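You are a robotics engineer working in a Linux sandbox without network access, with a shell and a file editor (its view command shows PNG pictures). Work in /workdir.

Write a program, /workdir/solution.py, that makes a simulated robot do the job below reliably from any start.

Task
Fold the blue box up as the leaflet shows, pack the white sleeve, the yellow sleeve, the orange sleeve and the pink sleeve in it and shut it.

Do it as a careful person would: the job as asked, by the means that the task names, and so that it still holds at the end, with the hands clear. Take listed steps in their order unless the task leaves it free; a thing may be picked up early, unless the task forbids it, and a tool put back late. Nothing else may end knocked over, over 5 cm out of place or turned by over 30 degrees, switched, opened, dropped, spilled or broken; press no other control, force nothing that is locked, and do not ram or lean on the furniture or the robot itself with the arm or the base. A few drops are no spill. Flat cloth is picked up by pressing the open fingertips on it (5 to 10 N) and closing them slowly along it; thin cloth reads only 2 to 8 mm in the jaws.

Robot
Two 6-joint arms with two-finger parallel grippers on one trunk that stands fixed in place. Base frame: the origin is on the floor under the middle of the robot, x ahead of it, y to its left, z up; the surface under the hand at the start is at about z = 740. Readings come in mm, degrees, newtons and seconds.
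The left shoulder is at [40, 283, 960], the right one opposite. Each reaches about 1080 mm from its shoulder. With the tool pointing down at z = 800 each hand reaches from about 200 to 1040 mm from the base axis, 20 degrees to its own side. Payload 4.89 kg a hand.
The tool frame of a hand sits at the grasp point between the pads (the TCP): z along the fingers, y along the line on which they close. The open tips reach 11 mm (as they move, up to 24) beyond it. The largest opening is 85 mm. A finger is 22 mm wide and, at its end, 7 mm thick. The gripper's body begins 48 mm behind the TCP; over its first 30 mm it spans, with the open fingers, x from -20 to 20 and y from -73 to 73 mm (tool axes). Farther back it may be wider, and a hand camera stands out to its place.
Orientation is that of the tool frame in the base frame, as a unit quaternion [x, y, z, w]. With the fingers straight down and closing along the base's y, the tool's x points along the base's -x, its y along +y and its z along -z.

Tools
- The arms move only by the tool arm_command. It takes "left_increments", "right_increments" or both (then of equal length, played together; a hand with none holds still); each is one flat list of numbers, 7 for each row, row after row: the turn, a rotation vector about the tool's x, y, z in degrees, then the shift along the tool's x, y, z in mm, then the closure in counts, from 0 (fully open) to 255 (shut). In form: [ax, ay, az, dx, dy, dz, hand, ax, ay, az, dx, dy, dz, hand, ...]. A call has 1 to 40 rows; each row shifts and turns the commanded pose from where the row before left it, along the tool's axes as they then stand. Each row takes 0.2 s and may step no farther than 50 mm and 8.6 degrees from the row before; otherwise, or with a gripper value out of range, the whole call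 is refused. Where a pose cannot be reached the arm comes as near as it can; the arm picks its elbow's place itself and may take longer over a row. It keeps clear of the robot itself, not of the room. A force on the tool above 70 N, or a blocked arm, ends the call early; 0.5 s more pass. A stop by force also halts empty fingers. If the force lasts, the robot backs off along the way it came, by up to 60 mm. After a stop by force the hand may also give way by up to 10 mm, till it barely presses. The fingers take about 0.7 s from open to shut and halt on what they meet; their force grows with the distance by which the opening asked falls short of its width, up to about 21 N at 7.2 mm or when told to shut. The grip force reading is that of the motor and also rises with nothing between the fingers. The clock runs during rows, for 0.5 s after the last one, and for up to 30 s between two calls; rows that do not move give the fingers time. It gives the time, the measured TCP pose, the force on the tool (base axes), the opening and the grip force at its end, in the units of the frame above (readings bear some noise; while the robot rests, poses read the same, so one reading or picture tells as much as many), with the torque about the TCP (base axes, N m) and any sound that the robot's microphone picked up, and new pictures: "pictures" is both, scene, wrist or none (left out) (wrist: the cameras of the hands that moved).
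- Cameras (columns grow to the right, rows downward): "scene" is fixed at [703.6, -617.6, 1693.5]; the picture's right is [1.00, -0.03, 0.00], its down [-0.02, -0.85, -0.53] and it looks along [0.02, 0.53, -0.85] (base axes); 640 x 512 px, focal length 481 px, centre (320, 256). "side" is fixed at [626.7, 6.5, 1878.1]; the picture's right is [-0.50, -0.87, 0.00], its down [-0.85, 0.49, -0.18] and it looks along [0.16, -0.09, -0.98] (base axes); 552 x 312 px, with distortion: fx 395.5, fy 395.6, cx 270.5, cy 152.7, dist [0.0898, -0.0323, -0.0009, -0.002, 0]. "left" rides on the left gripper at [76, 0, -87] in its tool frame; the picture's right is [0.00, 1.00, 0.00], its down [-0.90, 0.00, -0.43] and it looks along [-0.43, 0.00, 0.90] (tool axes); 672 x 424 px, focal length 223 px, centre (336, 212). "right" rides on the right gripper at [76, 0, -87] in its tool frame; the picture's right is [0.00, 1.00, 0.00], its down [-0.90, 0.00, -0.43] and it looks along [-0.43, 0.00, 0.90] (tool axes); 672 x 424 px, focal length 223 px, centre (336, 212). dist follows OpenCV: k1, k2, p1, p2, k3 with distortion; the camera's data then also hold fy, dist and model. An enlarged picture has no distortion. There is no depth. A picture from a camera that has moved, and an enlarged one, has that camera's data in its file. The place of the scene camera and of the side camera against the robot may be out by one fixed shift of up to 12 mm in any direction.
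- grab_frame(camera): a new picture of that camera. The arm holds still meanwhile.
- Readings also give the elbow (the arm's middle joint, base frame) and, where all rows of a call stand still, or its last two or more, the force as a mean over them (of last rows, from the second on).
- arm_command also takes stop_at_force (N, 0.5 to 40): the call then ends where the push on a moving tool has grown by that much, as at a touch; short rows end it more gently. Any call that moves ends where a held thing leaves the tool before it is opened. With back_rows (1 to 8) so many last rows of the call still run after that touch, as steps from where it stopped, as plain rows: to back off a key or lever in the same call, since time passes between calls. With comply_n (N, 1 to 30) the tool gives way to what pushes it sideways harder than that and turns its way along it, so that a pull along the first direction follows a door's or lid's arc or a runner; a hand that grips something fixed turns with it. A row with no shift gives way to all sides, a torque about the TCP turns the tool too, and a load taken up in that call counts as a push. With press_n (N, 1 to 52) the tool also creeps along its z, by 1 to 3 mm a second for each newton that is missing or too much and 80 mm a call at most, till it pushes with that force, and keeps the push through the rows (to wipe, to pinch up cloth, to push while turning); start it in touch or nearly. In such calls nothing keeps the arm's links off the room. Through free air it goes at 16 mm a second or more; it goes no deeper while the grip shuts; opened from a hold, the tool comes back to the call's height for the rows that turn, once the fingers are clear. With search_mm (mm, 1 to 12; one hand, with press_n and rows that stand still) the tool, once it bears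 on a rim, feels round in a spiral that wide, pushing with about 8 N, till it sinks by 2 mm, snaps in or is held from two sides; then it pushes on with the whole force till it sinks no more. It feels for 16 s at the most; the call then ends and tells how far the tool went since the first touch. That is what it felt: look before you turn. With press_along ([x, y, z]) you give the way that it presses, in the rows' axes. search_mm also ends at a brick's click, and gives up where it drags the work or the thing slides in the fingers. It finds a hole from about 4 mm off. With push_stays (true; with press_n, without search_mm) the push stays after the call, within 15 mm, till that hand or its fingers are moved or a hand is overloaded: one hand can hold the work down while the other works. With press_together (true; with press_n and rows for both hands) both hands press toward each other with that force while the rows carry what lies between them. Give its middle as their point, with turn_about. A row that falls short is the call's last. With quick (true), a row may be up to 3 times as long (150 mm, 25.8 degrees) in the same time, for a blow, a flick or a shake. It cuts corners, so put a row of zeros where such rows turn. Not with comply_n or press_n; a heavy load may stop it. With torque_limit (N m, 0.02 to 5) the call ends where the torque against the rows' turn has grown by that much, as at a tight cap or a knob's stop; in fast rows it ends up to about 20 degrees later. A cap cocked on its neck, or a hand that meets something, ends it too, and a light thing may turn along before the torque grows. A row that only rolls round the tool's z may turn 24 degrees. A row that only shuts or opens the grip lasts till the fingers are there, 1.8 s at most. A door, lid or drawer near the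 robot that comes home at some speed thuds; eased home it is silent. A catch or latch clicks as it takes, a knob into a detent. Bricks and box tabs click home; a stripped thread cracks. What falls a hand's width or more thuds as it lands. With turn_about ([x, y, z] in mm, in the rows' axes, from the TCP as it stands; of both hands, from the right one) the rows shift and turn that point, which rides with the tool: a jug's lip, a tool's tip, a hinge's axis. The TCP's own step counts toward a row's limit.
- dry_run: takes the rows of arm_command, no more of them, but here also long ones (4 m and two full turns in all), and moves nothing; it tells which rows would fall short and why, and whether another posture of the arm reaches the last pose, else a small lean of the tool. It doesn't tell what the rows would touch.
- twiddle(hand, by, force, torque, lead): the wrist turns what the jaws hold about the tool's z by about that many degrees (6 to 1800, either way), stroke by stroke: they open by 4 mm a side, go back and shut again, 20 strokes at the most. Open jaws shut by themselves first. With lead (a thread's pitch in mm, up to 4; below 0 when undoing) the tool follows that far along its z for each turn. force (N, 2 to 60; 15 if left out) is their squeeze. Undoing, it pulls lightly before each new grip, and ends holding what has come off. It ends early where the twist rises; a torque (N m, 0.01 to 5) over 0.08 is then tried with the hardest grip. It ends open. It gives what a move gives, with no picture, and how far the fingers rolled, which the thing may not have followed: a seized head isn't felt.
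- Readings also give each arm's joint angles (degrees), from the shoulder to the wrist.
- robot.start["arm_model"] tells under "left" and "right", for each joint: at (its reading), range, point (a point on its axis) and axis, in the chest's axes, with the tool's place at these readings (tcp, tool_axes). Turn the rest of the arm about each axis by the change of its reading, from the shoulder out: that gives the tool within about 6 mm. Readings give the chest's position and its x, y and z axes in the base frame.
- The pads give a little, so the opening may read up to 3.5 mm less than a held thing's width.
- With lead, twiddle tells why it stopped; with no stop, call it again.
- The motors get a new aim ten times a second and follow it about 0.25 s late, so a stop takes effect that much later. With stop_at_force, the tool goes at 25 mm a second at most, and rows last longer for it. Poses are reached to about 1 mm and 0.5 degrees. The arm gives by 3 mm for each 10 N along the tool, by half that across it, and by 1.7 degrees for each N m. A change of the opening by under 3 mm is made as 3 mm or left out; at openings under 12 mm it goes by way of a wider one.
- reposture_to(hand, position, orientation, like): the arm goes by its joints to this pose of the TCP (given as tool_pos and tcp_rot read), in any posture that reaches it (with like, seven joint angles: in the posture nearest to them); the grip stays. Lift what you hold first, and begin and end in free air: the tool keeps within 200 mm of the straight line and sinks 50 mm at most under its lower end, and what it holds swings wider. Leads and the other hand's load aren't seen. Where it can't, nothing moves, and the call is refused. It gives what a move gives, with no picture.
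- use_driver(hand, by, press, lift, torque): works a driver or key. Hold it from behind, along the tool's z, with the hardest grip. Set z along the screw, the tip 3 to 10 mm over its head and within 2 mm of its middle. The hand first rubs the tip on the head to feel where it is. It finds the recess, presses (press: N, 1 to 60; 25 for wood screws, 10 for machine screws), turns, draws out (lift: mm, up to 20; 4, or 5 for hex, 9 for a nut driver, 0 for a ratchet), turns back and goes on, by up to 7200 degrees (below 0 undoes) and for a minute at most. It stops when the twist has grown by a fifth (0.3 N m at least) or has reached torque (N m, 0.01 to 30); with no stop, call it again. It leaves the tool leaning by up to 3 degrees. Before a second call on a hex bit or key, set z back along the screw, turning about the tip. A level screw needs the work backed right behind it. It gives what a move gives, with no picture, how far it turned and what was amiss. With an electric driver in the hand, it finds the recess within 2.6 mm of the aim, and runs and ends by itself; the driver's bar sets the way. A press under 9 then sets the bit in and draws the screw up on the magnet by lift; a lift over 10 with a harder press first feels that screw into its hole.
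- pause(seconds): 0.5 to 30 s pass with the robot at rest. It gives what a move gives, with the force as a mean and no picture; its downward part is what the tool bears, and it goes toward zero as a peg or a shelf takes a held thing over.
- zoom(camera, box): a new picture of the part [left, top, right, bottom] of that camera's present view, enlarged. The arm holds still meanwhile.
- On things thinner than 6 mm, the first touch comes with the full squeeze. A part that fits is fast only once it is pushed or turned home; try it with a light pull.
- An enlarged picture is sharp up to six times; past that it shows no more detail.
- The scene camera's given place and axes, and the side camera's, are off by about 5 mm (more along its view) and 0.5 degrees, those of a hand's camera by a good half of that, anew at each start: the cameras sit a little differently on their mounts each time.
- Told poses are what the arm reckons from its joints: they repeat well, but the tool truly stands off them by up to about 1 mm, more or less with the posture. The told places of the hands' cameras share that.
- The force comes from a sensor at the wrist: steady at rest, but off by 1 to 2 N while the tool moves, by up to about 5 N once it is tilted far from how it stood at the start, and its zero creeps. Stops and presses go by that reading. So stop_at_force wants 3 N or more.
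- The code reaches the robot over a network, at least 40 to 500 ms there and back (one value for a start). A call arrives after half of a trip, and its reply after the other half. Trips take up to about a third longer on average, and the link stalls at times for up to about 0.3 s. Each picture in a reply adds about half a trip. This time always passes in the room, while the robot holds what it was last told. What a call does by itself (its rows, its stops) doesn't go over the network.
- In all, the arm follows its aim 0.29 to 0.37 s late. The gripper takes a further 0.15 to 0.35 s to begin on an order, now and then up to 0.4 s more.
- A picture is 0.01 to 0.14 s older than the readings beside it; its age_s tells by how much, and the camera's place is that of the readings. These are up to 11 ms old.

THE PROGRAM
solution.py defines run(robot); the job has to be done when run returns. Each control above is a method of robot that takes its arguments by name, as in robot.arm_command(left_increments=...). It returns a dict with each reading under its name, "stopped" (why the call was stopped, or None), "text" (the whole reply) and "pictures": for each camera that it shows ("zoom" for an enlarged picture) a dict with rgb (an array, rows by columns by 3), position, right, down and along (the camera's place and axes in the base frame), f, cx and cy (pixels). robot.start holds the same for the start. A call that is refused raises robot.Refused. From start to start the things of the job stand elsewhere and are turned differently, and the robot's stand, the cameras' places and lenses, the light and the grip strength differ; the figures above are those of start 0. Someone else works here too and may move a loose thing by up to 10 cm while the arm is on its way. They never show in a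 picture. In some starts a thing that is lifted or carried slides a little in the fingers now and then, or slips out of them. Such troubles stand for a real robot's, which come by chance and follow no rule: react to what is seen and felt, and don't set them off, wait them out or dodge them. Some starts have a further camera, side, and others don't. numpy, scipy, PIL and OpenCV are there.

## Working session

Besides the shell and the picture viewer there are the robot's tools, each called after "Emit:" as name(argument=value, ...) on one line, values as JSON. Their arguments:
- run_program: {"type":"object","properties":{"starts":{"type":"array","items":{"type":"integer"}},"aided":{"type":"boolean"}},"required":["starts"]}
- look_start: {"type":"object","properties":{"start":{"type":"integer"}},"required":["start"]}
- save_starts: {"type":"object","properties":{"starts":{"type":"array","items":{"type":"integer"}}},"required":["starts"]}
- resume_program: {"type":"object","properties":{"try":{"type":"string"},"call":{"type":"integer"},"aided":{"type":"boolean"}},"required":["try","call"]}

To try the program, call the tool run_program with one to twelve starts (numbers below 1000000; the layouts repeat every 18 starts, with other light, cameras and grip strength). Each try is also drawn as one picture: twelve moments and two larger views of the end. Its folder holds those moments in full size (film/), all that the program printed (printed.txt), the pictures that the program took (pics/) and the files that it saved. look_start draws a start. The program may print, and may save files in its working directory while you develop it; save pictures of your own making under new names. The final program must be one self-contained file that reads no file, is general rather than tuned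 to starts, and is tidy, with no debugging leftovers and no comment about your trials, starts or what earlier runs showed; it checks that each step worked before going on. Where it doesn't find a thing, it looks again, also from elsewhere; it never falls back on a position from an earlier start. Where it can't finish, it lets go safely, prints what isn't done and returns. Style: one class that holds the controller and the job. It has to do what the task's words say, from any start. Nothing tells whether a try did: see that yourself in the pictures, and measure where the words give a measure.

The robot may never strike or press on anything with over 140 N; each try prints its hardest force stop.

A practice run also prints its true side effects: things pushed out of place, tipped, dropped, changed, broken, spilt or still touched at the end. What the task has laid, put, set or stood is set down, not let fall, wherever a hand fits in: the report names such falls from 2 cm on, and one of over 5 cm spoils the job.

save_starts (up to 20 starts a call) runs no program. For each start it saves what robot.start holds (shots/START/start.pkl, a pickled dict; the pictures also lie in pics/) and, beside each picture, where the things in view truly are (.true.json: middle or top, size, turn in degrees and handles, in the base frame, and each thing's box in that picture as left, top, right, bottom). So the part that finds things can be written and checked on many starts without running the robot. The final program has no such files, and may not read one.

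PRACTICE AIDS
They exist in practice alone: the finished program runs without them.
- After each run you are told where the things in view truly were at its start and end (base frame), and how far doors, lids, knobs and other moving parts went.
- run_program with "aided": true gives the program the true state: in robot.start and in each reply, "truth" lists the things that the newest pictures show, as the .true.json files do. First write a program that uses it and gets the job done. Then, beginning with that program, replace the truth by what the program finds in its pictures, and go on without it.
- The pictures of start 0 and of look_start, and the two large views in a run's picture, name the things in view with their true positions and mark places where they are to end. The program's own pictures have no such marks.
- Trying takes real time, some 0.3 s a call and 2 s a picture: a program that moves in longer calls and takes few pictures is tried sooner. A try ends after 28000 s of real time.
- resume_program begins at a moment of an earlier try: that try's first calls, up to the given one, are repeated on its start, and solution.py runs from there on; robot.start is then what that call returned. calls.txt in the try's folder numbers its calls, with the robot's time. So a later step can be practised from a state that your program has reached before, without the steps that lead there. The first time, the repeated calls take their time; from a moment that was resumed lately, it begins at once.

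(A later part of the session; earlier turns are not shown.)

```bash
cd /workdir && sed -n 1,420p src/c_job.py
```

```text
# ------------------------------------------------------------------ the job

OVERHANG = 38
PACKING_PLACE = planar(0, 620, 0)
WORK_ZONE = np.array([(-345, -200, 0), (345, -200, 0), (335, 40, 0), (305, 150, 0), (220, 180, 0), (220, 370, 0),
                      (-220, 370, 0), (-220, 180, 0), (-305, 150, 0), (-335, 40, 0)], float)
SLOTS = {"white": -66, "yellow": -6, "orange": 53, "pink": 67.5}
SURVEY = [((200, 570, 380), (200, 650, 0)), ((300, 690, 420), (80, 690, 0)), ((500, 700, 430), (410, 700, 0))]
WORLD = np.eye(4)


class BoxPacker:
    def __init__(self, robot):
        self.robot = robot
        self.reply = self.pose = None
        self.settled = True
        self.clicks = 0
        self.read(robot.start)
        self.aimed = dict(self.pose)
        self.opening = {side: self.width(side) for side in HANDS}
        self.mount = {side: np.eye(4) for side in HANDS}
        self.colours = {}
        self.box = WORLD
        self.angles = {}
        self.locked = False
        self.edge = self.table = None
        self.sleeves = {}
        self.packed = {}
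        self.holder = None
        self.load = None

    # -------------------------------------------------------------- the arms

    def read(self, reply):
        self.reply = reply
        self.clicks += sum(sounds.count("click") for sounds in re.findall("heard:.*", reply["text"]))
        self.pose = {
            side: np.linalg.inv(BENCH) @ frame(Rotation.from_quat(reply[hand + "_tcp_rot"]).as_matrix(),
                                               reply[hand + "_tool_pos"])
            for side, hand in HANDS.items()}

    def width(self, side):
        return self.reply[HANDS[side] + "_grip_width"]

    def support(self, side):
        """The force that pushes a tool upward."""
        return self.reply[HANDS[side] + "_contact_force"][2]

    def here(self, side, base=None):
        return np.linalg.inv(self.box if base is None else base) @ self.aimed[side]

    def tips(self, side):
        """Where the fingertips are, in the box frame."""
        return apply(np.linalg.inv(self.box) @ self.pose[side], (0, 0, reach(self.width(side))))

    def settle(self, side):
        """Waits till a hand in free air is at rest, and takes its aim from where it stands."""
        if not self.settled:
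            self.read(self.robot.pause(seconds=0.5))
            self.settled = True
        shift, turn = apart(self.aimed[side], self.pose[side])
        if shift > 1.2 or turn > 0.6:
            self.aimed[side] = self.pose[side]

    def move(self, paths, opening=None, base=None, step=30, turn=7, wait=0, **options):
        """Takes the hands together along their paths; false if a touch ended that early.

        A path is a list of poses or of (pose, opening), in the box frame unless base says otherwise.
        """
        base = self.box if base is None else base
        goals = {}
        for side, path in paths.items():
            width = self.opening[side] if opening is None else opening
            path = [p if isinstance(p, tuple) else (p, width) for p in (path if isinstance(path, list) else [path])]
            goals[side] = [(base @ pose, width) for pose, width in path]
        rows, last = [], self.aimed
        for i in range(max(map(len, goals.values()))):
            goal = {side: path[min(i, len(path) - 1)] for side, path in goals.items()}
            gaps = np.array([apart(last[side], goal[side][0]) for side in goal])
            count = max(1, int(np.ceil((gaps / (step, turn)).max() - 1e-6)))
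            rows += [{side: (between(last[side], pose, k / count), width) for side, (pose, width) in goal.items()}
                     for k in range(1, count + 1)]
            last = {side: pose for side, (pose, _) in goal.items()}
        return self.play(rows + rows[-1:] * wait, options)

    def play(self, rows, options):
        while rows:
            batch, increments = rows[:40], {}
            for side in batch[0]:
                numbers = []
                for pose, width in (row[side] for row in batch):
                    change = np.linalg.inv(self.aimed[side]) @ pose
                    closure = np.clip(round(255 * (1 - width / FULL_OPENING)), 0, 255)
                    numbers += [*rotvec(change[:3, :3]), *change[:3, 3], closure]
                    self.aimed[side], self.opening[side] = pose, width
                increments[HANDS[side] + "_increments"] = [float(n) for n in numbers]
            self.read(self.robot.arm_command(**increments, **options))
            self.settled = False
            stopped, text = self.reply["stopped"], self.reply["text"]
            if stopped or "out of reach" in text:
                self.aimed.update({side: self.pose[side] for side in batch[0]})
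            if not stopped:
                rows = rows[40:]
            elif "left the tool" in stopped and not self.load:
                row = re.search(r"row (\d+)", text)
                rest = rows[max(0, int(row.group(1)) - 1) if row else 0:]
                return self.move({side: [row[side] for row in rest] for side in batch[0]},
                                 base=WORLD, step=45, turn=8, **options)
            elif "stop_at_force" in options and "as much as was asked" in text:
                return False
            else:
                raise RuntimeError("a move was stopped: " + stopped)
        return True

    def go(self, side, path, opening=None, **options):
        return self.move({side: path}, opening, **options)

    def both(self, path, opening=None, **options):
        return self.move({side: path(side) for side in HANDS}, opening, **options)

    def grip(self, side, opening, wait=3):
        self.go(side, self.here(side), opening, wait=wait)

    def fly(self, goals, opening=None, height=150, base=None):
        """Takes the hands up to a height, across, and down to their goals."""
        paths = {}
        for side, goal in goals.items():
            start = self.here(side, base)
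            start, end = (moved(pose, z=max(0, height - pose[2, 3])) for pose in (start, goal))
            middle = between(start, end, 0.5)
            if apart(start, end)[1] > 110:
                middle[:3, :3] = lean()
            paths[side] = [(start, self.opening[side]), middle, end, goal]
        self.move(paths, opening, base, step=45, turn=8.3)

    def touch_down(self, goals, opening, height=110):
        self.fly({side: moved(goal, z=70) for side, goal in goals.items()}, opening, height)
        if not self.move({side: moved(goal, z=7) for side, goal in goals.items()}, step=10, stop_at_force=6):
            raise RuntimeError("something is in the way of the fingers")
        self.move({side: moved(goal, z=-2) for side, goal in goals.items()}, step=4)

    def bear_down(self, side, force):
        """Has a hand push straight down, and keep doing so while the other one works."""
        down = -self.aimed[side][2, :3]
        for _ in range(3):
            self.go(side, self.here(side), wait=4, press_n=force, press_along=down.tolist(), push_stays=True)
            if self.support(side) > 0.6 * force:
                return
        raise RuntimeError("the fingers do not feel the card")

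    def lift_off(self, side, rise):
        self.aimed[side] = self.pose[side]
        start = self.here(side)
        self.go(side, [moved(start, z=14), moved(start, z=rise)])
        self.settle(side)

    def hold(self, side, u, v, axes, opening, force=15, height=110):
        """Holds card down that lies on the table."""
        low_corner = 11 * abs(axes[2, 0]) + 7 * abs(axes[2, 1])
        self.touch_down({side: tips_at((u, v, CARD + low_corner), axes, opening)}, opening, height)
        self.bear_down(side, force)
        self.holder = side

    def hold_floor(self, side):
        """Has this hand hold the box's floor down, and the other one free."""
        if self.holder != side:
            self.let_go()
            self.fly({-side: self.near_view(-side)}, 0)
            self.hold(side, 45 * side, 5, lean(), 50, height=160)

    def hold_ears(self, side):
        """Has this hand hold both ears of its side down, which draws the front and back walls upright.

        It swings them into the box meanwhile, so that its push also keeps the box from tipping.
        """
        def on_ears(u, v, z):
            return tips_at((u * side, v, z), lean(camera=(side, 0, 0)), FULL_OPENING)

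        self.let_go()
        self.fly({side: on_ears(113, 7, 86)}, FULL_OPENING)
        self.go(side, [on_ears(112, 7, 73), on_ears(112, 3, 64), on_ears(98, 1, 62), on_ears(85, 0, 60),
                       on_ears(84, 0, 55)], step=6)
        self.bear_down(side, 15)
        if self.tips(side)[2] < 48:
            raise RuntimeError("the fingers slipped off the ears")
        self.holder = side
        self.angles.update(front=90, back=90)

    def let_go(self, rise=130):
        if self.holder:
            self.lift_off(self.holder, rise)
            self.holder = None

    def withdraw(self):
        """Puts back what is carried, opens the hands a little and backs them out, up and aside."""
        self.holder, self.aimed = None, dict(self.pose)
        self.put_back()
        for side in HANDS:
            self.grip(side, min(FULL_OPENING, self.width(side) + 8))
            start = self.here(side, WORLD)
            if start[2, 3] < 300:
                self.go(side, start @ frame(origin=(0, 0, -70)), base=WORLD)
        self.fly({side: self.high_view(side) for side in HANDS}, 0, 200)

    # -------------------------------------------------------------- looking

    @staticmethod
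    def near_view(side, v=-10):
        return vantage(vec(270 * side, v, 300), (95 * side, v, 0))

    @staticmethod
    def high_view(side):
        return vantage(vec(340 * side, -100, 450), (0, 40, 50))

    def picture(self, side):
        return self.robot.grab_frame(camera=HANDS[side])["pictures"][HANDS[side]]

    def shoot(self, side):
        self.settle(side)
        view = make_view(side, self.picture(side), self.mount[side])
        if side in self.colours:
            mark_card(view, *self.colours[side])
        return view

    def sweep(self, stations):
        """Pictures of the bench from both hands, at each (eye, target) of the right hand."""
        views = []
        for eye, target in stations:
            self.fly({side: vantage(vec(*eye) * (side, 1, 1), vec(*target) * (side, 1, 1)) for side in HANDS},
                     0, 300, WORLD)
            views += [self.shoot(side) for side in HANDS]
        return views

    def survey(self):
        """Finds the blank, the table and the sleeves, and sets the cameras right by the blank."""
        views = self.sweep(SURVEY)
        for side in HANDS:
            self.colours[side] = learn_colours([view for view in views if view.hand == side])
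        for view in views:
            mark_card(view, *self.colours[view.hand])
        rough = search_box(views, planar(0, 660, 0), {}, 240, 180)
        box, _, mounts, share = fit_box(views, rough, {}, {}, calibrate=True)
        if share < 0.75:
            raise RuntimeError("the blank was not found")
        self.box = box
        for view in views:
            view.pose = view.pose @ mounts[view.hand]
        self.mount = {side: self.mount[side] @ mounts[side] for side in HANDS}
        self.edge, left, right = find_table(views)
        self.table = np.array([(left, self.edge), (right, self.edge + 520)])
        self.name_sleeves(views)

    def on_table(self, points, margin):
        return ((points[..., :2] > self.table[0] + margin) & (points[..., :2] < self.table[1] - margin)).all(axis=-1)

    def name_sleeves(self, views):
        names = [name for name in SLOTS if name not in self.packed]
        found = find_sleeves(views, self.on_table(MAP, 5), len(names))
        if len(found) < len(names):
            raise RuntimeError("a sleeve was not found")
        unlike = [[np.linalg.norm(np.clip(f[1], -0.6, 0.7) - TINTS[name]) for f in found] for name in names]
        self.sleeves = {names[i]: found[k][0] for i, k in zip(*linear_sum_assignment(unlike))}

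    def look(self, eyes, scans=None, height=150):
        """Measures the box from these tool poses; scans gives the creases in doubt and their ranges."""
        self.fly(eyes, 0, height)
        if self.locate([self.shoot(side) for side in eyes], scans or {}):
            return
        self.let_go()
        self.fly({side: self.high_view(side) for side in HANDS}, 0, 200)
        if not self.locate([self.shoot(side) for side in HANDS], scans or {}):
            raise RuntimeError("the box was not found")

    def locate(self, views, scans):
        for extent in (0, 150):
            box, angles = self.box, dict(self.angles)
            if extent:
                box = search_box(views, box, angles, extent, 50)
            for name, (low, high) in scans.items():
                values = span(low, high, 4)
                cover = np.array([overlap(views, box, {**angles, name: value}) for value in values])
                likely = values[cover >= cover.max() - 40]
                angles[name] = likely[np.argmin(np.abs(likely - angles.get(name, 0)))]
            loose = {"lid", *scans, *(name for name in ("front", "back") if name in angles and not self.locked)}
            box, angles, _, share = fit_box(views, box, angles,
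                                            {name: 6 if name in loose else 1.5 for name in list(PANELS)[1:]})
            if share > 0.6:
                self.box = box
                self.angles.update({name: angles[name] for name in loose})
                return True
        return False

    def expect(self, name, low, high=180):
        if not low <= self.angles[name] <= high:
            raise RuntimeError(f"the crease {name} stands at {self.angles[name]:.0f} degrees")

    # -------------------------------------------------------------- carrying sleeves

    def refind(self, name, views):
        """Finds a sleeve again near where it lay, else anywhere; gives how far it has moved."""
        old = self.sleeves[name]
        others = [pose for other, pose in self.sleeves.items() if other != name]
        region = self.on_table(MAP, 5) & (np.linalg.norm(MAP - old[:3, 3], axis=-1) < 140)
        found = [f[0] for f in find_sleeves(views, region, 3)
                 if all(apart(f[0], other)[0] > 30 for other in others)
                 and np.linalg.norm(np.clip(f[1], -0.6, 0.7) - TINTS[name]) < 0.65]
        if found:
            self.sleeves[name] = found[0]
            return apart(old, found[0])[0]
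        self.name_sleeves(self.sweep([((330, 560, 400), (330, 640, 0)), ((500, 700, 430), (410, 700, 0))]))
        return np.inf

    @staticmethod
    def grip_on(sleeve, tips):
        """The tool pose that grips a lying sleeve with the fingertips at this height."""
        along = sleeve[:3, 0] * (1, 1, 0)
        along *= np.sign(along @ (0.15 * np.sign(sleeve[0, 3]), -1, 0))
        return tips_at((*sleeve[:2, 3], tips), lean(camera=along), SLEEVE[1])

    @staticmethod
    def true_grasp(tips):
        """The pose of a sleeve so gripped, in the tool's frame."""
        return frame(np.diag([1.0, -1, -1]), (0, 0, reach(SLEEVE[1]) + tips - SLEEVE[2] / 2))

    def pick(self, name, tips):
        """Grips a sleeve by its middle; gives the hand."""
        grasp = self.true_grasp(tips)
        for _ in range(6):
            side = LEFT if self.sleeves[name][0, 3] < 0 else RIGHT
            self.fly({side: moved(self.grip_on(self.sleeves[name], tips), z=100)}, 62, 150, WORLD)
            view = self.shoot(side)
            if self.refind(name, [view]) > 25:
                continue
            grip = self.grip_on(self.sleeves[name], tips)
            pattern = sample(lettering(view, grip @ grasp), project(view, apply(grip @ grasp, TOP_FACE)))
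            self.go(side, moved(grip, z=60 - tips), base=WORLD)
            if self.go(side, grip, base=WORLD, step=10, stop_at_force=5):
                self.grip(side, 36)
                load = SimpleNamespace(side=side, grasp=grasp, pattern=pattern, source=grip)
                if self.find_grasp(load) and apart(load.grasp, grasp)[0] < 8:
                    self.load = load
                    return side
                self.grip(side, 62)
            self.lift_off(side, 90)
        raise RuntimeError(f"the {name} sleeve could not be gripped")

    def find_grasp(self, load):
        """Measures how a sleeve sits in the fingers; false if it is not there, or far askew."""
        if abs(self.width(load.side) - SLEEVE[1]) > 4:
            return False
        view = self.shoot(load.side)
        tool = self.pose[load.side]
        pose, likeness = fit_held_sleeve(view, tool @ load.grasp, load.pattern)
        grasp = np.linalg.inv(tool) @ pose
        grasp[1, 3] = 0
        shift, turn = apart(grasp, load.grasp)
        if likeness > 0.5 and (shift > 3 or turn > 4.5):
            load.grasp = grasp
        return likeness > 0.5 and abs(load.grasp[0, 3]) < 25 and abs(load.grasp[2, 0]) < 0.25

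    def carry(self, path, base=None, **options):
        """Takes the held sleeve along a path, allowing for how it has slid in the fingers by now."""
        if not self.find_grasp(self.load):
            raise RuntimeError("the sleeve has slipped in the fingers")
        return self.go(self.load.side, [pose @ np.linalg.inv(self.load.grasp) for pose in path], base=base, **options)

    def set_down(self, goal, opening, base=None):
        """Lowers the held sleeve till it stands, and opens the fingers."""
        side = self.load.side
        self.carry([moved(goal, z=4), moved(goal, z=-1.5)], base, step=4, stop_at_force=4)
        if (self.here(side, base) @ self.load.grasp)[2, 3] > goal[2, 3] + 12:
            raise RuntimeError("the sleeve met something on its way down")
        self.load = None
        self.grip(side, opening, wait=2)

    def put_back(self):
        load, self.load = self.load, None
        if load and abs(self.width(load.side) - SLEEVE[1]) < 4:
            self.fly({load.side: moved(load.source, z=60)}, height=120, base=WORLD)
            self.go(load.side, load.source, base=WORLD, step=5, stop_at_force=4)

    def clear_the_way(self):
        """Sets aside those sleeves that lie where the blank and the hands have to go."""
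        goal = planar(0, self.edge + OVERHANG, 0)
        sweep = [apply(between(self.box, goal, share), outline(name))
                 for share in np.linspace(0, 1, 25) for name in PANELS]
        needed = distance_map(sweep + [apply(goal, WORK_ZONE)])
        for _ in range(8):
            in_the_way = [name for name, pose in self.sleeves.items() if room(needed, pose[None])[0] < 14]
            if not in_the_way:
                return
            self.set_aside(max(in_the_way, key=lambda name: abs(self.sleeves[name][0, 3])), needed)
        raise RuntimeError("a sleeve is still in the way")

    def set_aside(self, name, needed):
        tips = 14
        side = self.pick(name, tips)
        start = self.sleeves[name]
        others = distance_map([rectangle(pose, *SLEEVE[:2]) for other, pose in self.sleeves.items() if other != name])
        border = cv2.distanceTransform(self.on_table(MAP, 0).astype(np.uint8), cv2.DIST_L2, 5) * CELL

        def score(poses):
            slack = np.min([room(needed, poses) - 24, room(others, poses) - 40, room(border, poses) - 20], axis=0)
            stretch = np.linalg.norm(poses[:, :2, 3] - (283 * side, 40), axis=1)
            return (np.minimum(slack, 12) - np.maximum(stretch - 820, 0)
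                    - 0.03 * np.linalg.norm(poses[:, :3, 3] - start[:3, 3], axis=1))

        spot, _ = climb(score, planar(420 * side, self.edge + 260, 90, SLEEVE[2] / 2), [((220, 8), (200, 8), (60, 30))])
        if min(room(others, spot[None])[0], room(border, spot[None])[0]) < 10:
            raise RuntimeError(f"there is no room to set the {name} sleeve aside")
        start, goal = (self.grip_on(pose, tips) @ self.true_grasp(tips) for pose in (start, spot))
        path = np.array([between(start, goal, share) for share in np.linspace(0, 1, 15)])
        lift = 22 if room(others, path).min() > 20 else 66
        self.go(side, moved(self.here(side, WORLD), z=lift), base=WORLD, step=20)
        self.carry([moved(goal, z=lift)], WORLD, step=20)
        self.carry([moved(goal, z=14)], WORLD, step=15)
        self.set_down(goal, 62, WORLD)
        self.sleeves[name] = spot
        self.lift_off(side, 100)
        self.refind(name, [self.shoot(side)])
```

```bash
cd /workdir && sed -n 420,872p src/c_job.py
```

```text
        self.refind(name, [self.shoot(side)])

    # -------------------------------------------------------------- folding the tray

    def bring_to_edge(self):
        """Slides the blank till its front hangs over the table's edge, where fingers get under it."""
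        def on_card(side):
            u = 45 if ("outer", side) in self.angles else 195 if "front" in self.angles else 145
            return tips_at((u * side, 25, CARD), lean(), 20)

        goal = planar(0, self.edge + OVERHANG, 0)
        self.let_go()
        for _ in range(6):
            square = np.linalg.inv(self.box) @ planar(*self.box[:2, 3], 0)
            self.look({side: square @ self.near_view(side, -10 if self.angles.get("front") else 70) for side in HANDS})
            if abs(self.box[0, 3]) < 25 and all(abs(self.overhang(side) - 35) < 8 for side in HANDS):
                return
            self.touch_down({side: on_card(side) for side in HANDS}, 20, 140)
            held = {side: moved(self.here(side), z=-5) for side in HANDS}
            self.move(held, step=4)
            self.both(lambda side: [between(self.box, goal, share) @ held[side] for share in np.linspace(0, 1, 7)],
                      base=WORLD, step=12, turn=3)
            self.box = goal
            self.both(lambda side: moved(held[side], z=25), step=10)
        raise RuntimeError("the blank does not slide to the table's edge")

    def overhang(self, side):
        """How far the front corner of a side flap stands out beyond the table's edge."""
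        return self.edge - apply(self.box, (240.5 * side, -73.5, 0))[1]

    def start_back_crease(self):
        """Tips the floor up against the held back wall, which then stands off the table."""
        self.hold(LEFT, -60, 115, lean(-0.6, 0, (-1, 0, 0)), 0, force=11, height=150)

        def under_front(angle, out=0, slant=0.47):
            crease = vec(0, 78.3, CARD / 2)
            tipped = frame(rotation((-angle, 0, 0)), crease) @ frame(origin=-crease)
            return moved(tipped @ poke("front", (70, -140.5), {}, tipped[:3, :3].T @ lean(0, -slant), 20), v=-out)

        self.fly({RIGHT: moved(under_front(0, 25, 0.25), z=-6)}, 0)
        self.go(RIGHT, [moved(under_front(0), z=-6)] + [under_front(a) for a in span(0, 55, 3)])
        self.go(RIGHT, [under_front(a, max(0, 36 - a) * 1.3, np.interp(a, [14, 36], [0.3, 0.47]))
                        for a in span(55, 14, 3)] + [under_front(14, 45, 0.2)])
        self.let_go(20)
        self.fly({RIGHT: self.near_view(RIGHT, 40)})
        self.hold(LEFT, -30, 5, lean(0, -0.2), 50, height=130)
        self.angles["back"] = 20
        self.look({RIGHT: self.near_view(RIGHT, 40)}, {"back": (0, 60)})
        self.expect("back", 12)

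    def raise_back_wall(self):
        """Pushes the lid over by its wing, first with the floor held, then well past upright."""
        def under_wing(angle):
            axes = lean(min(1.2, 0.55 + angle * 0.012), 0.25, (-1, 0, 0))
            return poke("lid", (157, 215), {"back": angle}, axes, 20 + max(0, angle - 90) * 0.6)

        if not self.holder:
            self.hold(LEFT, -30, 5, lean(0, -0.2), 50)
        self.fly({RIGHT: moved(under_wing(10), u=25)}, 0, 120)
        self.go(RIGHT, [under_wing(a) for a in (*span(10, 106, 6), *span(106, 32, 12))])
        self.let_go(80)
        self.hold(LEFT, -212, 20, lean(-0.5, 0, (-1, 0, 0)), FULL_OPENING, height=100)
        self.go(RIGHT, [under_wing(a) for a in span(32, 156, 6)], wait=10)
        self.go(RIGHT, [under_wing(a) for a in span(156, 64, 10)]
                + [moved(under_wing(64), u=60), moved(under_wing(64), u=70, v=-200, z=30)])
        self.let_go()
        self.angles.update(back=76, lid=8)
        self.look({side: self.near_view(side) for side in HANDS}, {"back": (10, 100)})
        self.expect("back", 62, 100)

    def raise_front_wall(self):
        def under_front(angle, slant=0.47):
            return poke("front", (85, -140.5), {"front": angle}, lean(0.3, -slant), 20 - max(0, angle - 60) * 0.07)

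        self.hold_floor(LEFT)
        self.fly({RIGHT: moved(under_front(0, 0.25), v=-25, z=-6)}, 0, 110)
        self.go(RIGHT, [moved(under_front(0), z=-6)] + [under_front(a) for a in span(0, 148)], wait=10)
        self.go(RIGHT, [under_front(a) for a in span(148, 65, 12)])
        self.angles["front"] = 80
        self.look({RIGHT: self.near_view(RIGHT)}, {"front": (0, 100)})
        self.expect("front", 62, 100)

    def fold_ears(self, side):
        """Bends both ears of one side far into the box, from where they spring back to square."""
        front, back = ("front ear", side), ("back ear", side)
        self.hold_floor(-side)
        self.look({side: self.near_view(side)})
        walls = {"front": self.angles["front"] + 2, "back": self.angles["back"]}

        def on_front_ear(angle):
            return poke(front, (165 * side, -108), {**walls, front: angle}, lean(0.3 * side, -0.1))

        def on_back_ear(angle):
            share = np.clip((angle - 30) / 100, 0, 1)
            axes = lean((0.9 - 0.6 * share) * side, 0.2 - 0.45 * share)
            return poke(back, (168 * side, 108), {**walls, back: angle}, axes)

        self.fly({side: on_front_ear(-14)}, 0, 105)
        self.go(side, [on_front_ear(a) for a in span(-14, 162, 10)], wait=5)
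        behind = on_back_ear(-14)
        self.go(side, [on_front_ear(a) for a in span(162, 70, 15)]
                + [moved(behind, u=60 * side, v=-110), moved(behind, u=45 * side), behind])
        self.go(side, [on_back_ear(a) for a in span(-14, 162, 10)], wait=5)
        self.go(side, [on_back_ear(a) for a in span(162, 70, 15)])
        self.angles.update({front: 85, back: 85})
        self.look({side: self.near_view(side)}, {front: (0, 90), back: (0, 90)})
        self.expect(front, 60)
        self.expect(back, 60)

    def raise_side_wall(self, side):
        """Lifts a side flap between the fingers, then pinches it and creases it along its top."""
        outer, top, gap = ("outer", side), ("top", side), 36
        if not 24 < self.overhang(side) < 50:
            self.bring_to_edge()
        self.hold_floor(-side)
        self.look({side: self.near_view(side)})
        v = (self.edge - 19 - apply(self.box, (240 * side, 0, 0))[1]) / self.box[1, 1]

        def lifting(angle):
            share, axes = max(angle, 0) / 50, lean(0.84 * side)
            end = vec((113.2 + 127.3 * np.cos(np.radians(angle))) * side, v * (1 - np.clip(2 * share - 0.8, 0, 1)),
                      127.3 * np.sin(np.radians(angle)))
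            upward = vec(-0.766 * side, 0, 0.643)
            return tips_at(end + axes[:, 2] * (15 + 26 * share ** 2) + gap / 2 * upward, axes, gap)

        def astride(wall, bend, opening=CARD, out=0, aside=0):
            pose = fold({outer: wall, top: bend})[top]
            return tips_at(apply(pose, ((176 + out) * side, 0, aside)), aim(-side * pose[:3, 0], NEAR), opening)

        self.fly({side: moved(lifting(-3), u=20 * side)}, gap, 60)
        self.go(side, [lifting(a) for a in span(-3, 50, 5)]
                + [astride(a, 0, gap, 24, gap / 2 - 2) for a in span(50, 90)[1:]]
                + [astride(90, 0, gap, 0, gap / 2 - 6)])
        self.go(side, astride(90, 0), 0, wait=4)
        if not 0.9 < self.width(side) < 4:
            raise RuntimeError("the side wall is not in the fingers")
        self.go(side, [astride(90 - 79 * s, 102 * s) for s in np.linspace(0, 1, 13)], wait=4)
        self.go(side, [astride(11 + 31 * s, 102 - 52 * s) for s in np.linspace(0, 1, 6)])
        self.go(side, astride(42, 50, gap), gap, wait=2)
        self.go(side, astride(42, 50, gap, 80))
        self.angles.update({outer: 41, top: 50})
        self.look({side: self.near_view(side)}, {outer: (0, 70), top: (0, 90)})
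        self.expect(outer, 20)
        self.expect(top, 25)

    def lean_lid_back(self, side):
        """Bends the lid back a little, so that the inner walls pass it and its wings."""
        def on_lid(angle):
            return poke("lid", (70 * side, 270), {"back": 90, "lid": angle}, lean(0.6 * side, -1), face=1)

        self.fly({side: on_lid(22)}, 0, 220)
        self.go(side, [on_lid(a) for a in span(22, -26)], wait=3)
        self.go(side, [on_lid(a) for a in span(-26, 22, 12)])
        self.angles["lid"] = -4

    @staticmethod
    def claw(side, wall, bend, wide=False):
        """Pose and opening with one fingertip on the inner wall and the other behind the outer wall."""
        inner = ("inner", side)
        pose = fold({("outer", side): wall, ("top", side): min(bend, 90), inner: max(0, bend - 90)})[inner]
        u, _, z = apply(pose, (np.interp(bend, [100, 150], [218, 234]) * side, 0, -4.5)) * (side, 1, 1)
        tilt, wall = np.radians([np.interp(wall + bend, [150, 180, 200, 212], [52, 24, 8, 0]), wall])
        opening = 68 if wide else ((114.5 - u) * np.sin(wall) + z * np.cos(wall)) / np.sin(wall + tilt) - 3.5
        u, z = (u, z) + (opening / 2 + 3.5) * vec(np.cos(tilt), -np.sin(tilt))
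        return tips_at((u * side, 0, z), lean(np.tan(tilt) * side), opening), opening

    def roll_side_wall(self, side):
        """Rolls the inner wall down over the ears, which the front and back walls must keep low."""
        outer, top, inner = (("outer", side), ("top", side), ("inner", side))

        def stroke(*stations, wide=False):
            return [self.claw(side, *(vec(*a) + (vec(*b) - a) * share), wide) for a, b in zip(stations, stations[1:])
                    for share in np.linspace(0, 1, int(np.abs(vec(*b) - a).max() / 5) + 2)]

        if self.locked:
            self.hold_floor(-side)
        else:
            self.hold_ears(-side)
        if self.angles["lid"] > 0:
            self.lean_lid_back(side)
        self.look({side: self.near_view(side)}, {outer: (20, 90)})
        wall, bend = self.angles[outer], self.angles[top]
        if wall < 80:
            hooked = max(bend + 8, 66)
            hook = 152 - hooked, hooked
            start, wide = self.claw(side, wall - 12, bend - 5, True)
            self.fly({side: start}, wide, 140)
            self.go(side, stroke((wall - 12, bend - 5), hook, wide=True), wait=1)
            end, narrow = self.claw(side, *hook)
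            self.go(side, [(between(self.here(side), end, share), wide + share * (narrow - wide))
                           for share in np.linspace(0, 1, 6)], wait=1)
            self.angles.update({outer: 51, top: 95})
            if not self.go(side, stroke(hook, (89, max(hooked, 90)), (89, 165)), stop_at_force=20):
                raise RuntimeError("the inner wall is stuck")
            self.go(side, self.on_wall(side, 11), 0, wait=4)
        else:
            self.fly({side: self.on_wall(side, 22)}, 30)
        self.angles.update({outer: 90, top: 90, inner: 90})
        self.seat_tabs(side)
        self.angles.update({("front ear", side): 90, ("back ear", side): 90}, front=90, back=90)
        self.locked = True

    @staticmethod
    def on_wall(side, z):
        return tips_at((111 * side, 0, z), lean())

    def seat_tabs(self, side):
        """Wipes the inner wall down till its tabs find their slots, and presses till they click."""
        clicks = self.clicks
        for opening in (4.5, 3.5, 2.5):
            self.go(side, self.on_wall(side, 24), 20, wait=2)
            self.grip(side, opening, wait=4)
            if not 4 < self.width(side) < 9:
                raise RuntimeError("the inner wall does not close on the outer one")
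            self.go(side, self.on_wall(side, 1), step=2)
            self.go(side, self.on_wall(side, 8), 24, wait=2)
            self.go(side, self.on_wall(side, 80))
            if self.clicks == clicks:
                self.grip(side, 0)
                self.go(side, self.on_wall(side, 62), step=4)
                self.bear_down(side, 24)
                self.lift_off(side, 26)
            if self.clicks > clicks:
                return
            self.go(side, self.on_wall(side, 80), 24, wait=2)
        raise RuntimeError("the tabs do not click home")

    def move_tray(self):
        """Takes the tray by its side walls and slides it wholly onto the table."""
        self.let_go()
        self.look({side: self.near_view(side) for side in HANDS})
        self.fly({side: self.on_wall(side, 80) for side in HANDS}, 30)
        if not self.both(lambda side: self.on_wall(side, 35), step=10, stop_at_force=5):
            raise RuntimeError("the fingers met the tray's walls")
        self.both(lambda side: self.on_wall(side, 35), 0, wait=3)
        if not all(4 < self.width(side) < 9 for side in HANDS):
            raise RuntimeError("the tray's walls are not in the fingers")
        self.both(lambda side: [between(self.box, PACKING_PLACE, share) @ self.on_wall(side, 35)
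                                for share in np.linspace(0, 1, 5)], base=WORLD, step=15, turn=3)
        self.box = PACKING_PLACE
        self.both(lambda side: self.on_wall(side, 35), 30, wait=2)
        self.overview()
        shift, turn = apart(self.box, PACKING_PLACE)
        if shift > 25 or turn > 8:
            raise RuntimeError("the tray did not follow the hands")

    # -------------------------------------------------------------- packing

    def pack(self, name):
        """Lays a sleeve in its slot, clear of the side walls and the front, where wings and flap go."""
        slot = SLOTS[name]
        side = self.pick(name, 26 if len(self.packed) == len(SLOTS) - 1 else 20)

        def over(u, v, bottom):
            return planar(u, v, -90, bottom + SLEEVE[2] / 2)

        self.go(side, moved(self.here(side), z=85), step=25)
        self.carry([over(290 * side, -15, 85)], step=25)
        self.look({-side: self.near_view(-side)})
        self.carry([over(250 * side, -5, 80), over(slot, -3, 80)], step=25)
        for _ in range(3):
            if self.carry([over(slot, -2, 74), over(slot, 0, 62), over(slot, 2, 25), over(slot, 5, 10)],
                          step=8, stop_at_force=5):
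                break
            self.lift_off(side, 15)
        else:
            raise RuntimeError(f"the {name} sleeve met something on its way down")
        self.set_down(over(slot, 6, CARD), 48)
        self.packed[name] = over(slot, 6, CARD)
        del self.sleeves[name]
        self.go(side, moved(self.here(side), z=55), step=15)
        self.fly({-side: self.high_view(-side)})
        self.go(side, vantage(vec(slot, -95, 250), (slot, -42, 0)), 72)
        self.check_packed([self.shoot(side)])
        self.fly({side: self.high_view(side)}, 0)

    def check_packed(self, views):
        for name, expected in self.packed.items():
            pose, clarity = fit_sleeve(views, self.box @ expected, 9, TOP_EDGES)
            if clarity < 0.3:
                raise RuntimeError(f"the {name} sleeve does not lie in its slot")
            self.packed[name] = np.linalg.inv(self.box) @ pose

    def close_up_sleeves(self):
        """Pushes the first three sleeves together, with the tray held by its left wall."""
        def finger(u, z):
            return tips_at((u, 6, z), lean())

        self.fly({LEFT: tips_at((-111, 0, 80), lean()), RIGHT: finger(91, 80)}, 26)
        self.grip(RIGHT, 0)
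        if not self.move({LEFT: tips_at((-111, 0, 50), lean()), RIGHT: finger(91, 30)}, step=10, stop_at_force=5):
            raise RuntimeError("the fingers met something beside the sleeves")
        self.grip(LEFT, 0)
        self.go(RIGHT, [finger(75, 25), finger(44, 25)], step=6)
        self.move({RIGHT: [(finger(52, 25), 0), (finger(52, 70), 0)], LEFT: (self.here(LEFT), 26)}, step=15)
        self.go(LEFT, moved(self.here(LEFT), z=40))
        self.fly({LEFT: self.high_view(LEFT)}, 0)
        for name, u in zip(self.packed, (-78, -34, 10)):
            self.packed[name] = planar(u, 6, -90, CARD + SLEEVE[2] / 2)
        self.go(RIGHT, vantage(vec(10, -95, 250), (10, -42, 0)), 72)
        self.check_packed([self.shoot(RIGHT)])
        self.fly({RIGHT: self.high_view(RIGHT)}, 0)

    # -------------------------------------------------------------- shutting

    def overview(self, scans=None, height=150):
        self.look({side: self.high_view(side) for side in HANDS}, scans, height)

    def lid_angles(self):
        """The lid's and back wall's bend, as that of a lid on an upright wall."""
        return {"back": 90, "lid": self.angles["lid"] + self.angles["back"] - 90}

    def bend_wing(self, side):
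        wing = ("wing", side)
        self.overview()

        def astride(angle, opening=CARD, out=0):
            pose = fold({**self.lid_angles(), wing: angle})[wing]
            fingers = -pose[:3, :3] @ unit((0.6 * side, 1, 0))
            return tips_at(apply(pose, (130 * side, 250, 0)) - out * fingers, aim(fingers, side * pose[:3, 0]), opening)

        start = self.angles.get(wing, 0)
        self.fly({side: astride(start, 40, 50)}, 40, 250)
        self.go(side, astride(start))
        self.grip(side, 0)
        if not 0.9 < self.width(side) < 4:
            raise RuntimeError("the wing is not in the fingers")
        self.go(side, [astride(a) for a in span(start, 118)], wait=3)
        self.go(side, [astride(a) for a in span(118, 62)])
        self.grip(side, 25, wait=2)
        self.go(side, [astride(62, 25, 50), astride(30, 25, 110)])
        self.angles[wing] = 61
        self.overview({wing: (0, 90)}, 300)
        self.expect(wing, 42)

    def bend_flap(self):
        """Hooks the flap far over with one hand while a finger of the other backs the lid."""
        lid = self.lid_angles()

        def claw(angle, up=0, gap=0):
            panels = fold({**lid, "flap": angle})
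            _, v, z = apply(panels["flap"], (0, np.interp(angle, [0, 60], [335, 340]), -CARD / 2))
            crease = apply(panels["lid"], (0, 294.9, 0))[1]
            front = v + np.interp(angle, [0, 20, 70, 100], [10, 7, 6, 0]) + gap
            opening = max(crease + np.interp(angle, [90, 130], [12, 2]) - front, 20)
            return tips_at((5, front + opening / 2, z + up), lean(camera=(1, 0, 0)), opening), opening

        def backing(angle, gap=0):
            return poke("lid", (-10, np.interp(angle, [20, 45, 80], [280, 262, 205])), lid, lean(-0.7, -2.1), 0, gap, 1)

        self.fly({LEFT: backing(0, 90)}, 0)
        self.go(LEFT, backing(0), step=15)
        start, opening = claw(0, gap=20)
        self.fly({RIGHT: start}, opening, 325)
        self.move({RIGHT: [claw(a) for a in span(0, 95, 5)], LEFT: [backing(a) for a in span(0, 95, 5)]})
        self.go(LEFT, [moved(backing(95, 50), z=-10), moved(backing(95, 110), u=-40)])
        self.go(RIGHT, [claw(a) for a in span(95, 146)], wait=3)
        self.go(RIGHT, [claw(a) for a in span(146, 75, 12)] + [claw(75, 50)])
        self.go(LEFT, moved(self.here(LEFT), u=-150))
        self.angles["flap"] = 81
        self.overview({"flap": (0, 100)}, 200)
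        self.expect("flap", 62)

    @staticmethod
    def fork(side, raised, out=0, back=0):
        """The pose whose open fingers straddle a wing's crease, with the lid so far from shut."""
        pose = fold({"back": 90, "lid": 90 - raised})["lid"]
        along, normal, outward = pose[:3, 1], -pose[:3, 2], vec(side, 0, 0)
        corner = unit(normal + outward)
        tilt = np.radians(np.interp(raised, [25, 90], [65, 30]))
        axes = aim(-corner * np.sin(tilt) - along * np.cos(tilt), along * np.sin(tilt) - corner * np.cos(tilt))
        point = apply(pose, (105 * side, 255, 0)) + corner * (11 * np.cos(tilt) - 24)
        return tips_at(point + outward * (out - 2) + normal * back, axes, 50)

    def shut(self):
        """Lowers the lid with its wings held in, guides the flap behind the front wall, and presses."""
        def on_lid(raised, gap=0):
            return poke("lid", (-55, 235), {"back": 90, "lid": 90 - raised}, lean(-0.45, 0.15), 0, gap)

        def on_flap(raised, bend, depth=42, gap=0):
            angles = {"back": 90, "lid": 90 - raised, "flap": bend}
            return poke("flap", (15, 294.9 + depth), angles, lean(0.35, -0.75, (1, 0, 0)), 0, gap)

        raised = 90 - self.lid_angles()["lid"]
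        self.fly({side: moved(self.fork(side, raised, 90, 8), z=30) for side in HANDS}, 50)
        self.both(lambda side: self.fork(side, raised, 25, 8))
        self.both(lambda side: self.fork(side, raised, 0, 8), step=8)
        self.both(lambda side: [self.fork(side, r) for r in span(raised, 27, 5)])

        self.go(LEFT, [self.fork(LEFT, 27, 15, 15), self.fork(LEFT, 27, 20, 50)])
        self.go(LEFT, on_lid(29, 40), 0, wait=2)
        self.go(LEFT, on_lid(28), step=8)
        self.go(RIGHT, [self.fork(RIGHT, 27, 15, 15), self.fork(RIGHT, 27, 40, 70)])
        self.fly({RIGHT: on_flap(29, 70, gap=10)}, 0, 170)
        self.go(RIGHT, [on_flap(29, bend) for bend in span(70, 104)])
        self.move({LEFT: [on_lid(r) for r in span(29, 17, 3)],
                   RIGHT: [on_flap(r, 104, np.interp(r, [17, 24], [32, 42])) for r in span(29, 17, 3)]})
        self.go(RIGHT, moved(self.here(RIGHT), 20, -40, 40))
        self.go(LEFT, [on_lid(r) for r in span(17, -2, 3)], wait=3)
        self.go(LEFT, on_lid(0, 40))
        self.angles.update({"lid": 90, "flap": 90, ("wing", LEFT): 90, ("wing", RIGHT): 90})
        self.overview({"lid": (20, 92), ("wing", LEFT): (40, 90), ("wing", RIGHT): (40, 90)})
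        self.expect("lid", 84)

    # -------------------------------------------------------------- the whole

    def steps(self):
        return [
            ("find the blank and the sleeves", self.survey),
            ("set sleeves out of the way", self.clear_the_way),
            ("bring the blank to the table's edge", self.bring_to_edge),
            ("start the back crease", self.start_back_crease),
            ("raise the back wall", self.raise_back_wall),
            ("raise the front wall", self.raise_front_wall),
            ("fold the right ears in", self.fold_ears, RIGHT),
            ("fold the left ears in", self.fold_ears, LEFT),
            ("raise the left wall", self.raise_side_wall, LEFT),
            ("raise the right wall", self.raise_side_wall, RIGHT),
            ("roll the left wall in", self.roll_side_wall, LEFT),
            ("roll the right wall in", self.roll_side_wall, RIGHT),
            ("move the tray back from the edge", self.move_tray),
            ("pack the white sleeve", self.pack, "white"),
            ("pack the yellow sleeve", self.pack, "yellow"),
            ("pack the orange sleeve", self.pack, "orange"),
            ("make room for the last sleeve", self.close_up_sleeves),
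            ("pack the pink sleeve", self.pack, "pink"),
            ("bend the left wing", self.bend_wing, LEFT),
            ("bend the right wing", self.bend_wing, RIGHT),
            ("bend the flap", self.bend_flap),
            ("shut the box", self.shut),
        ]

    def attempt(self, title, action, *arguments):
        for _ in range(3):
            try:
                action(*arguments)
                return True
            except (RuntimeError, self.robot.Refused) as error:
                print(f"Could not {title}: {error}.")
                self.withdraw()
        return False

    def run(self):
        steps = self.steps()
        for index, step in enumerate(steps):
            if not self.attempt(*step):
                print("Not done: " + "; ".join(step[0] for step in steps[index:]) + ".")
                return
        print("The box is folded, packed and shut.")


def run(robot):
    BoxPacker(robot).run()
```

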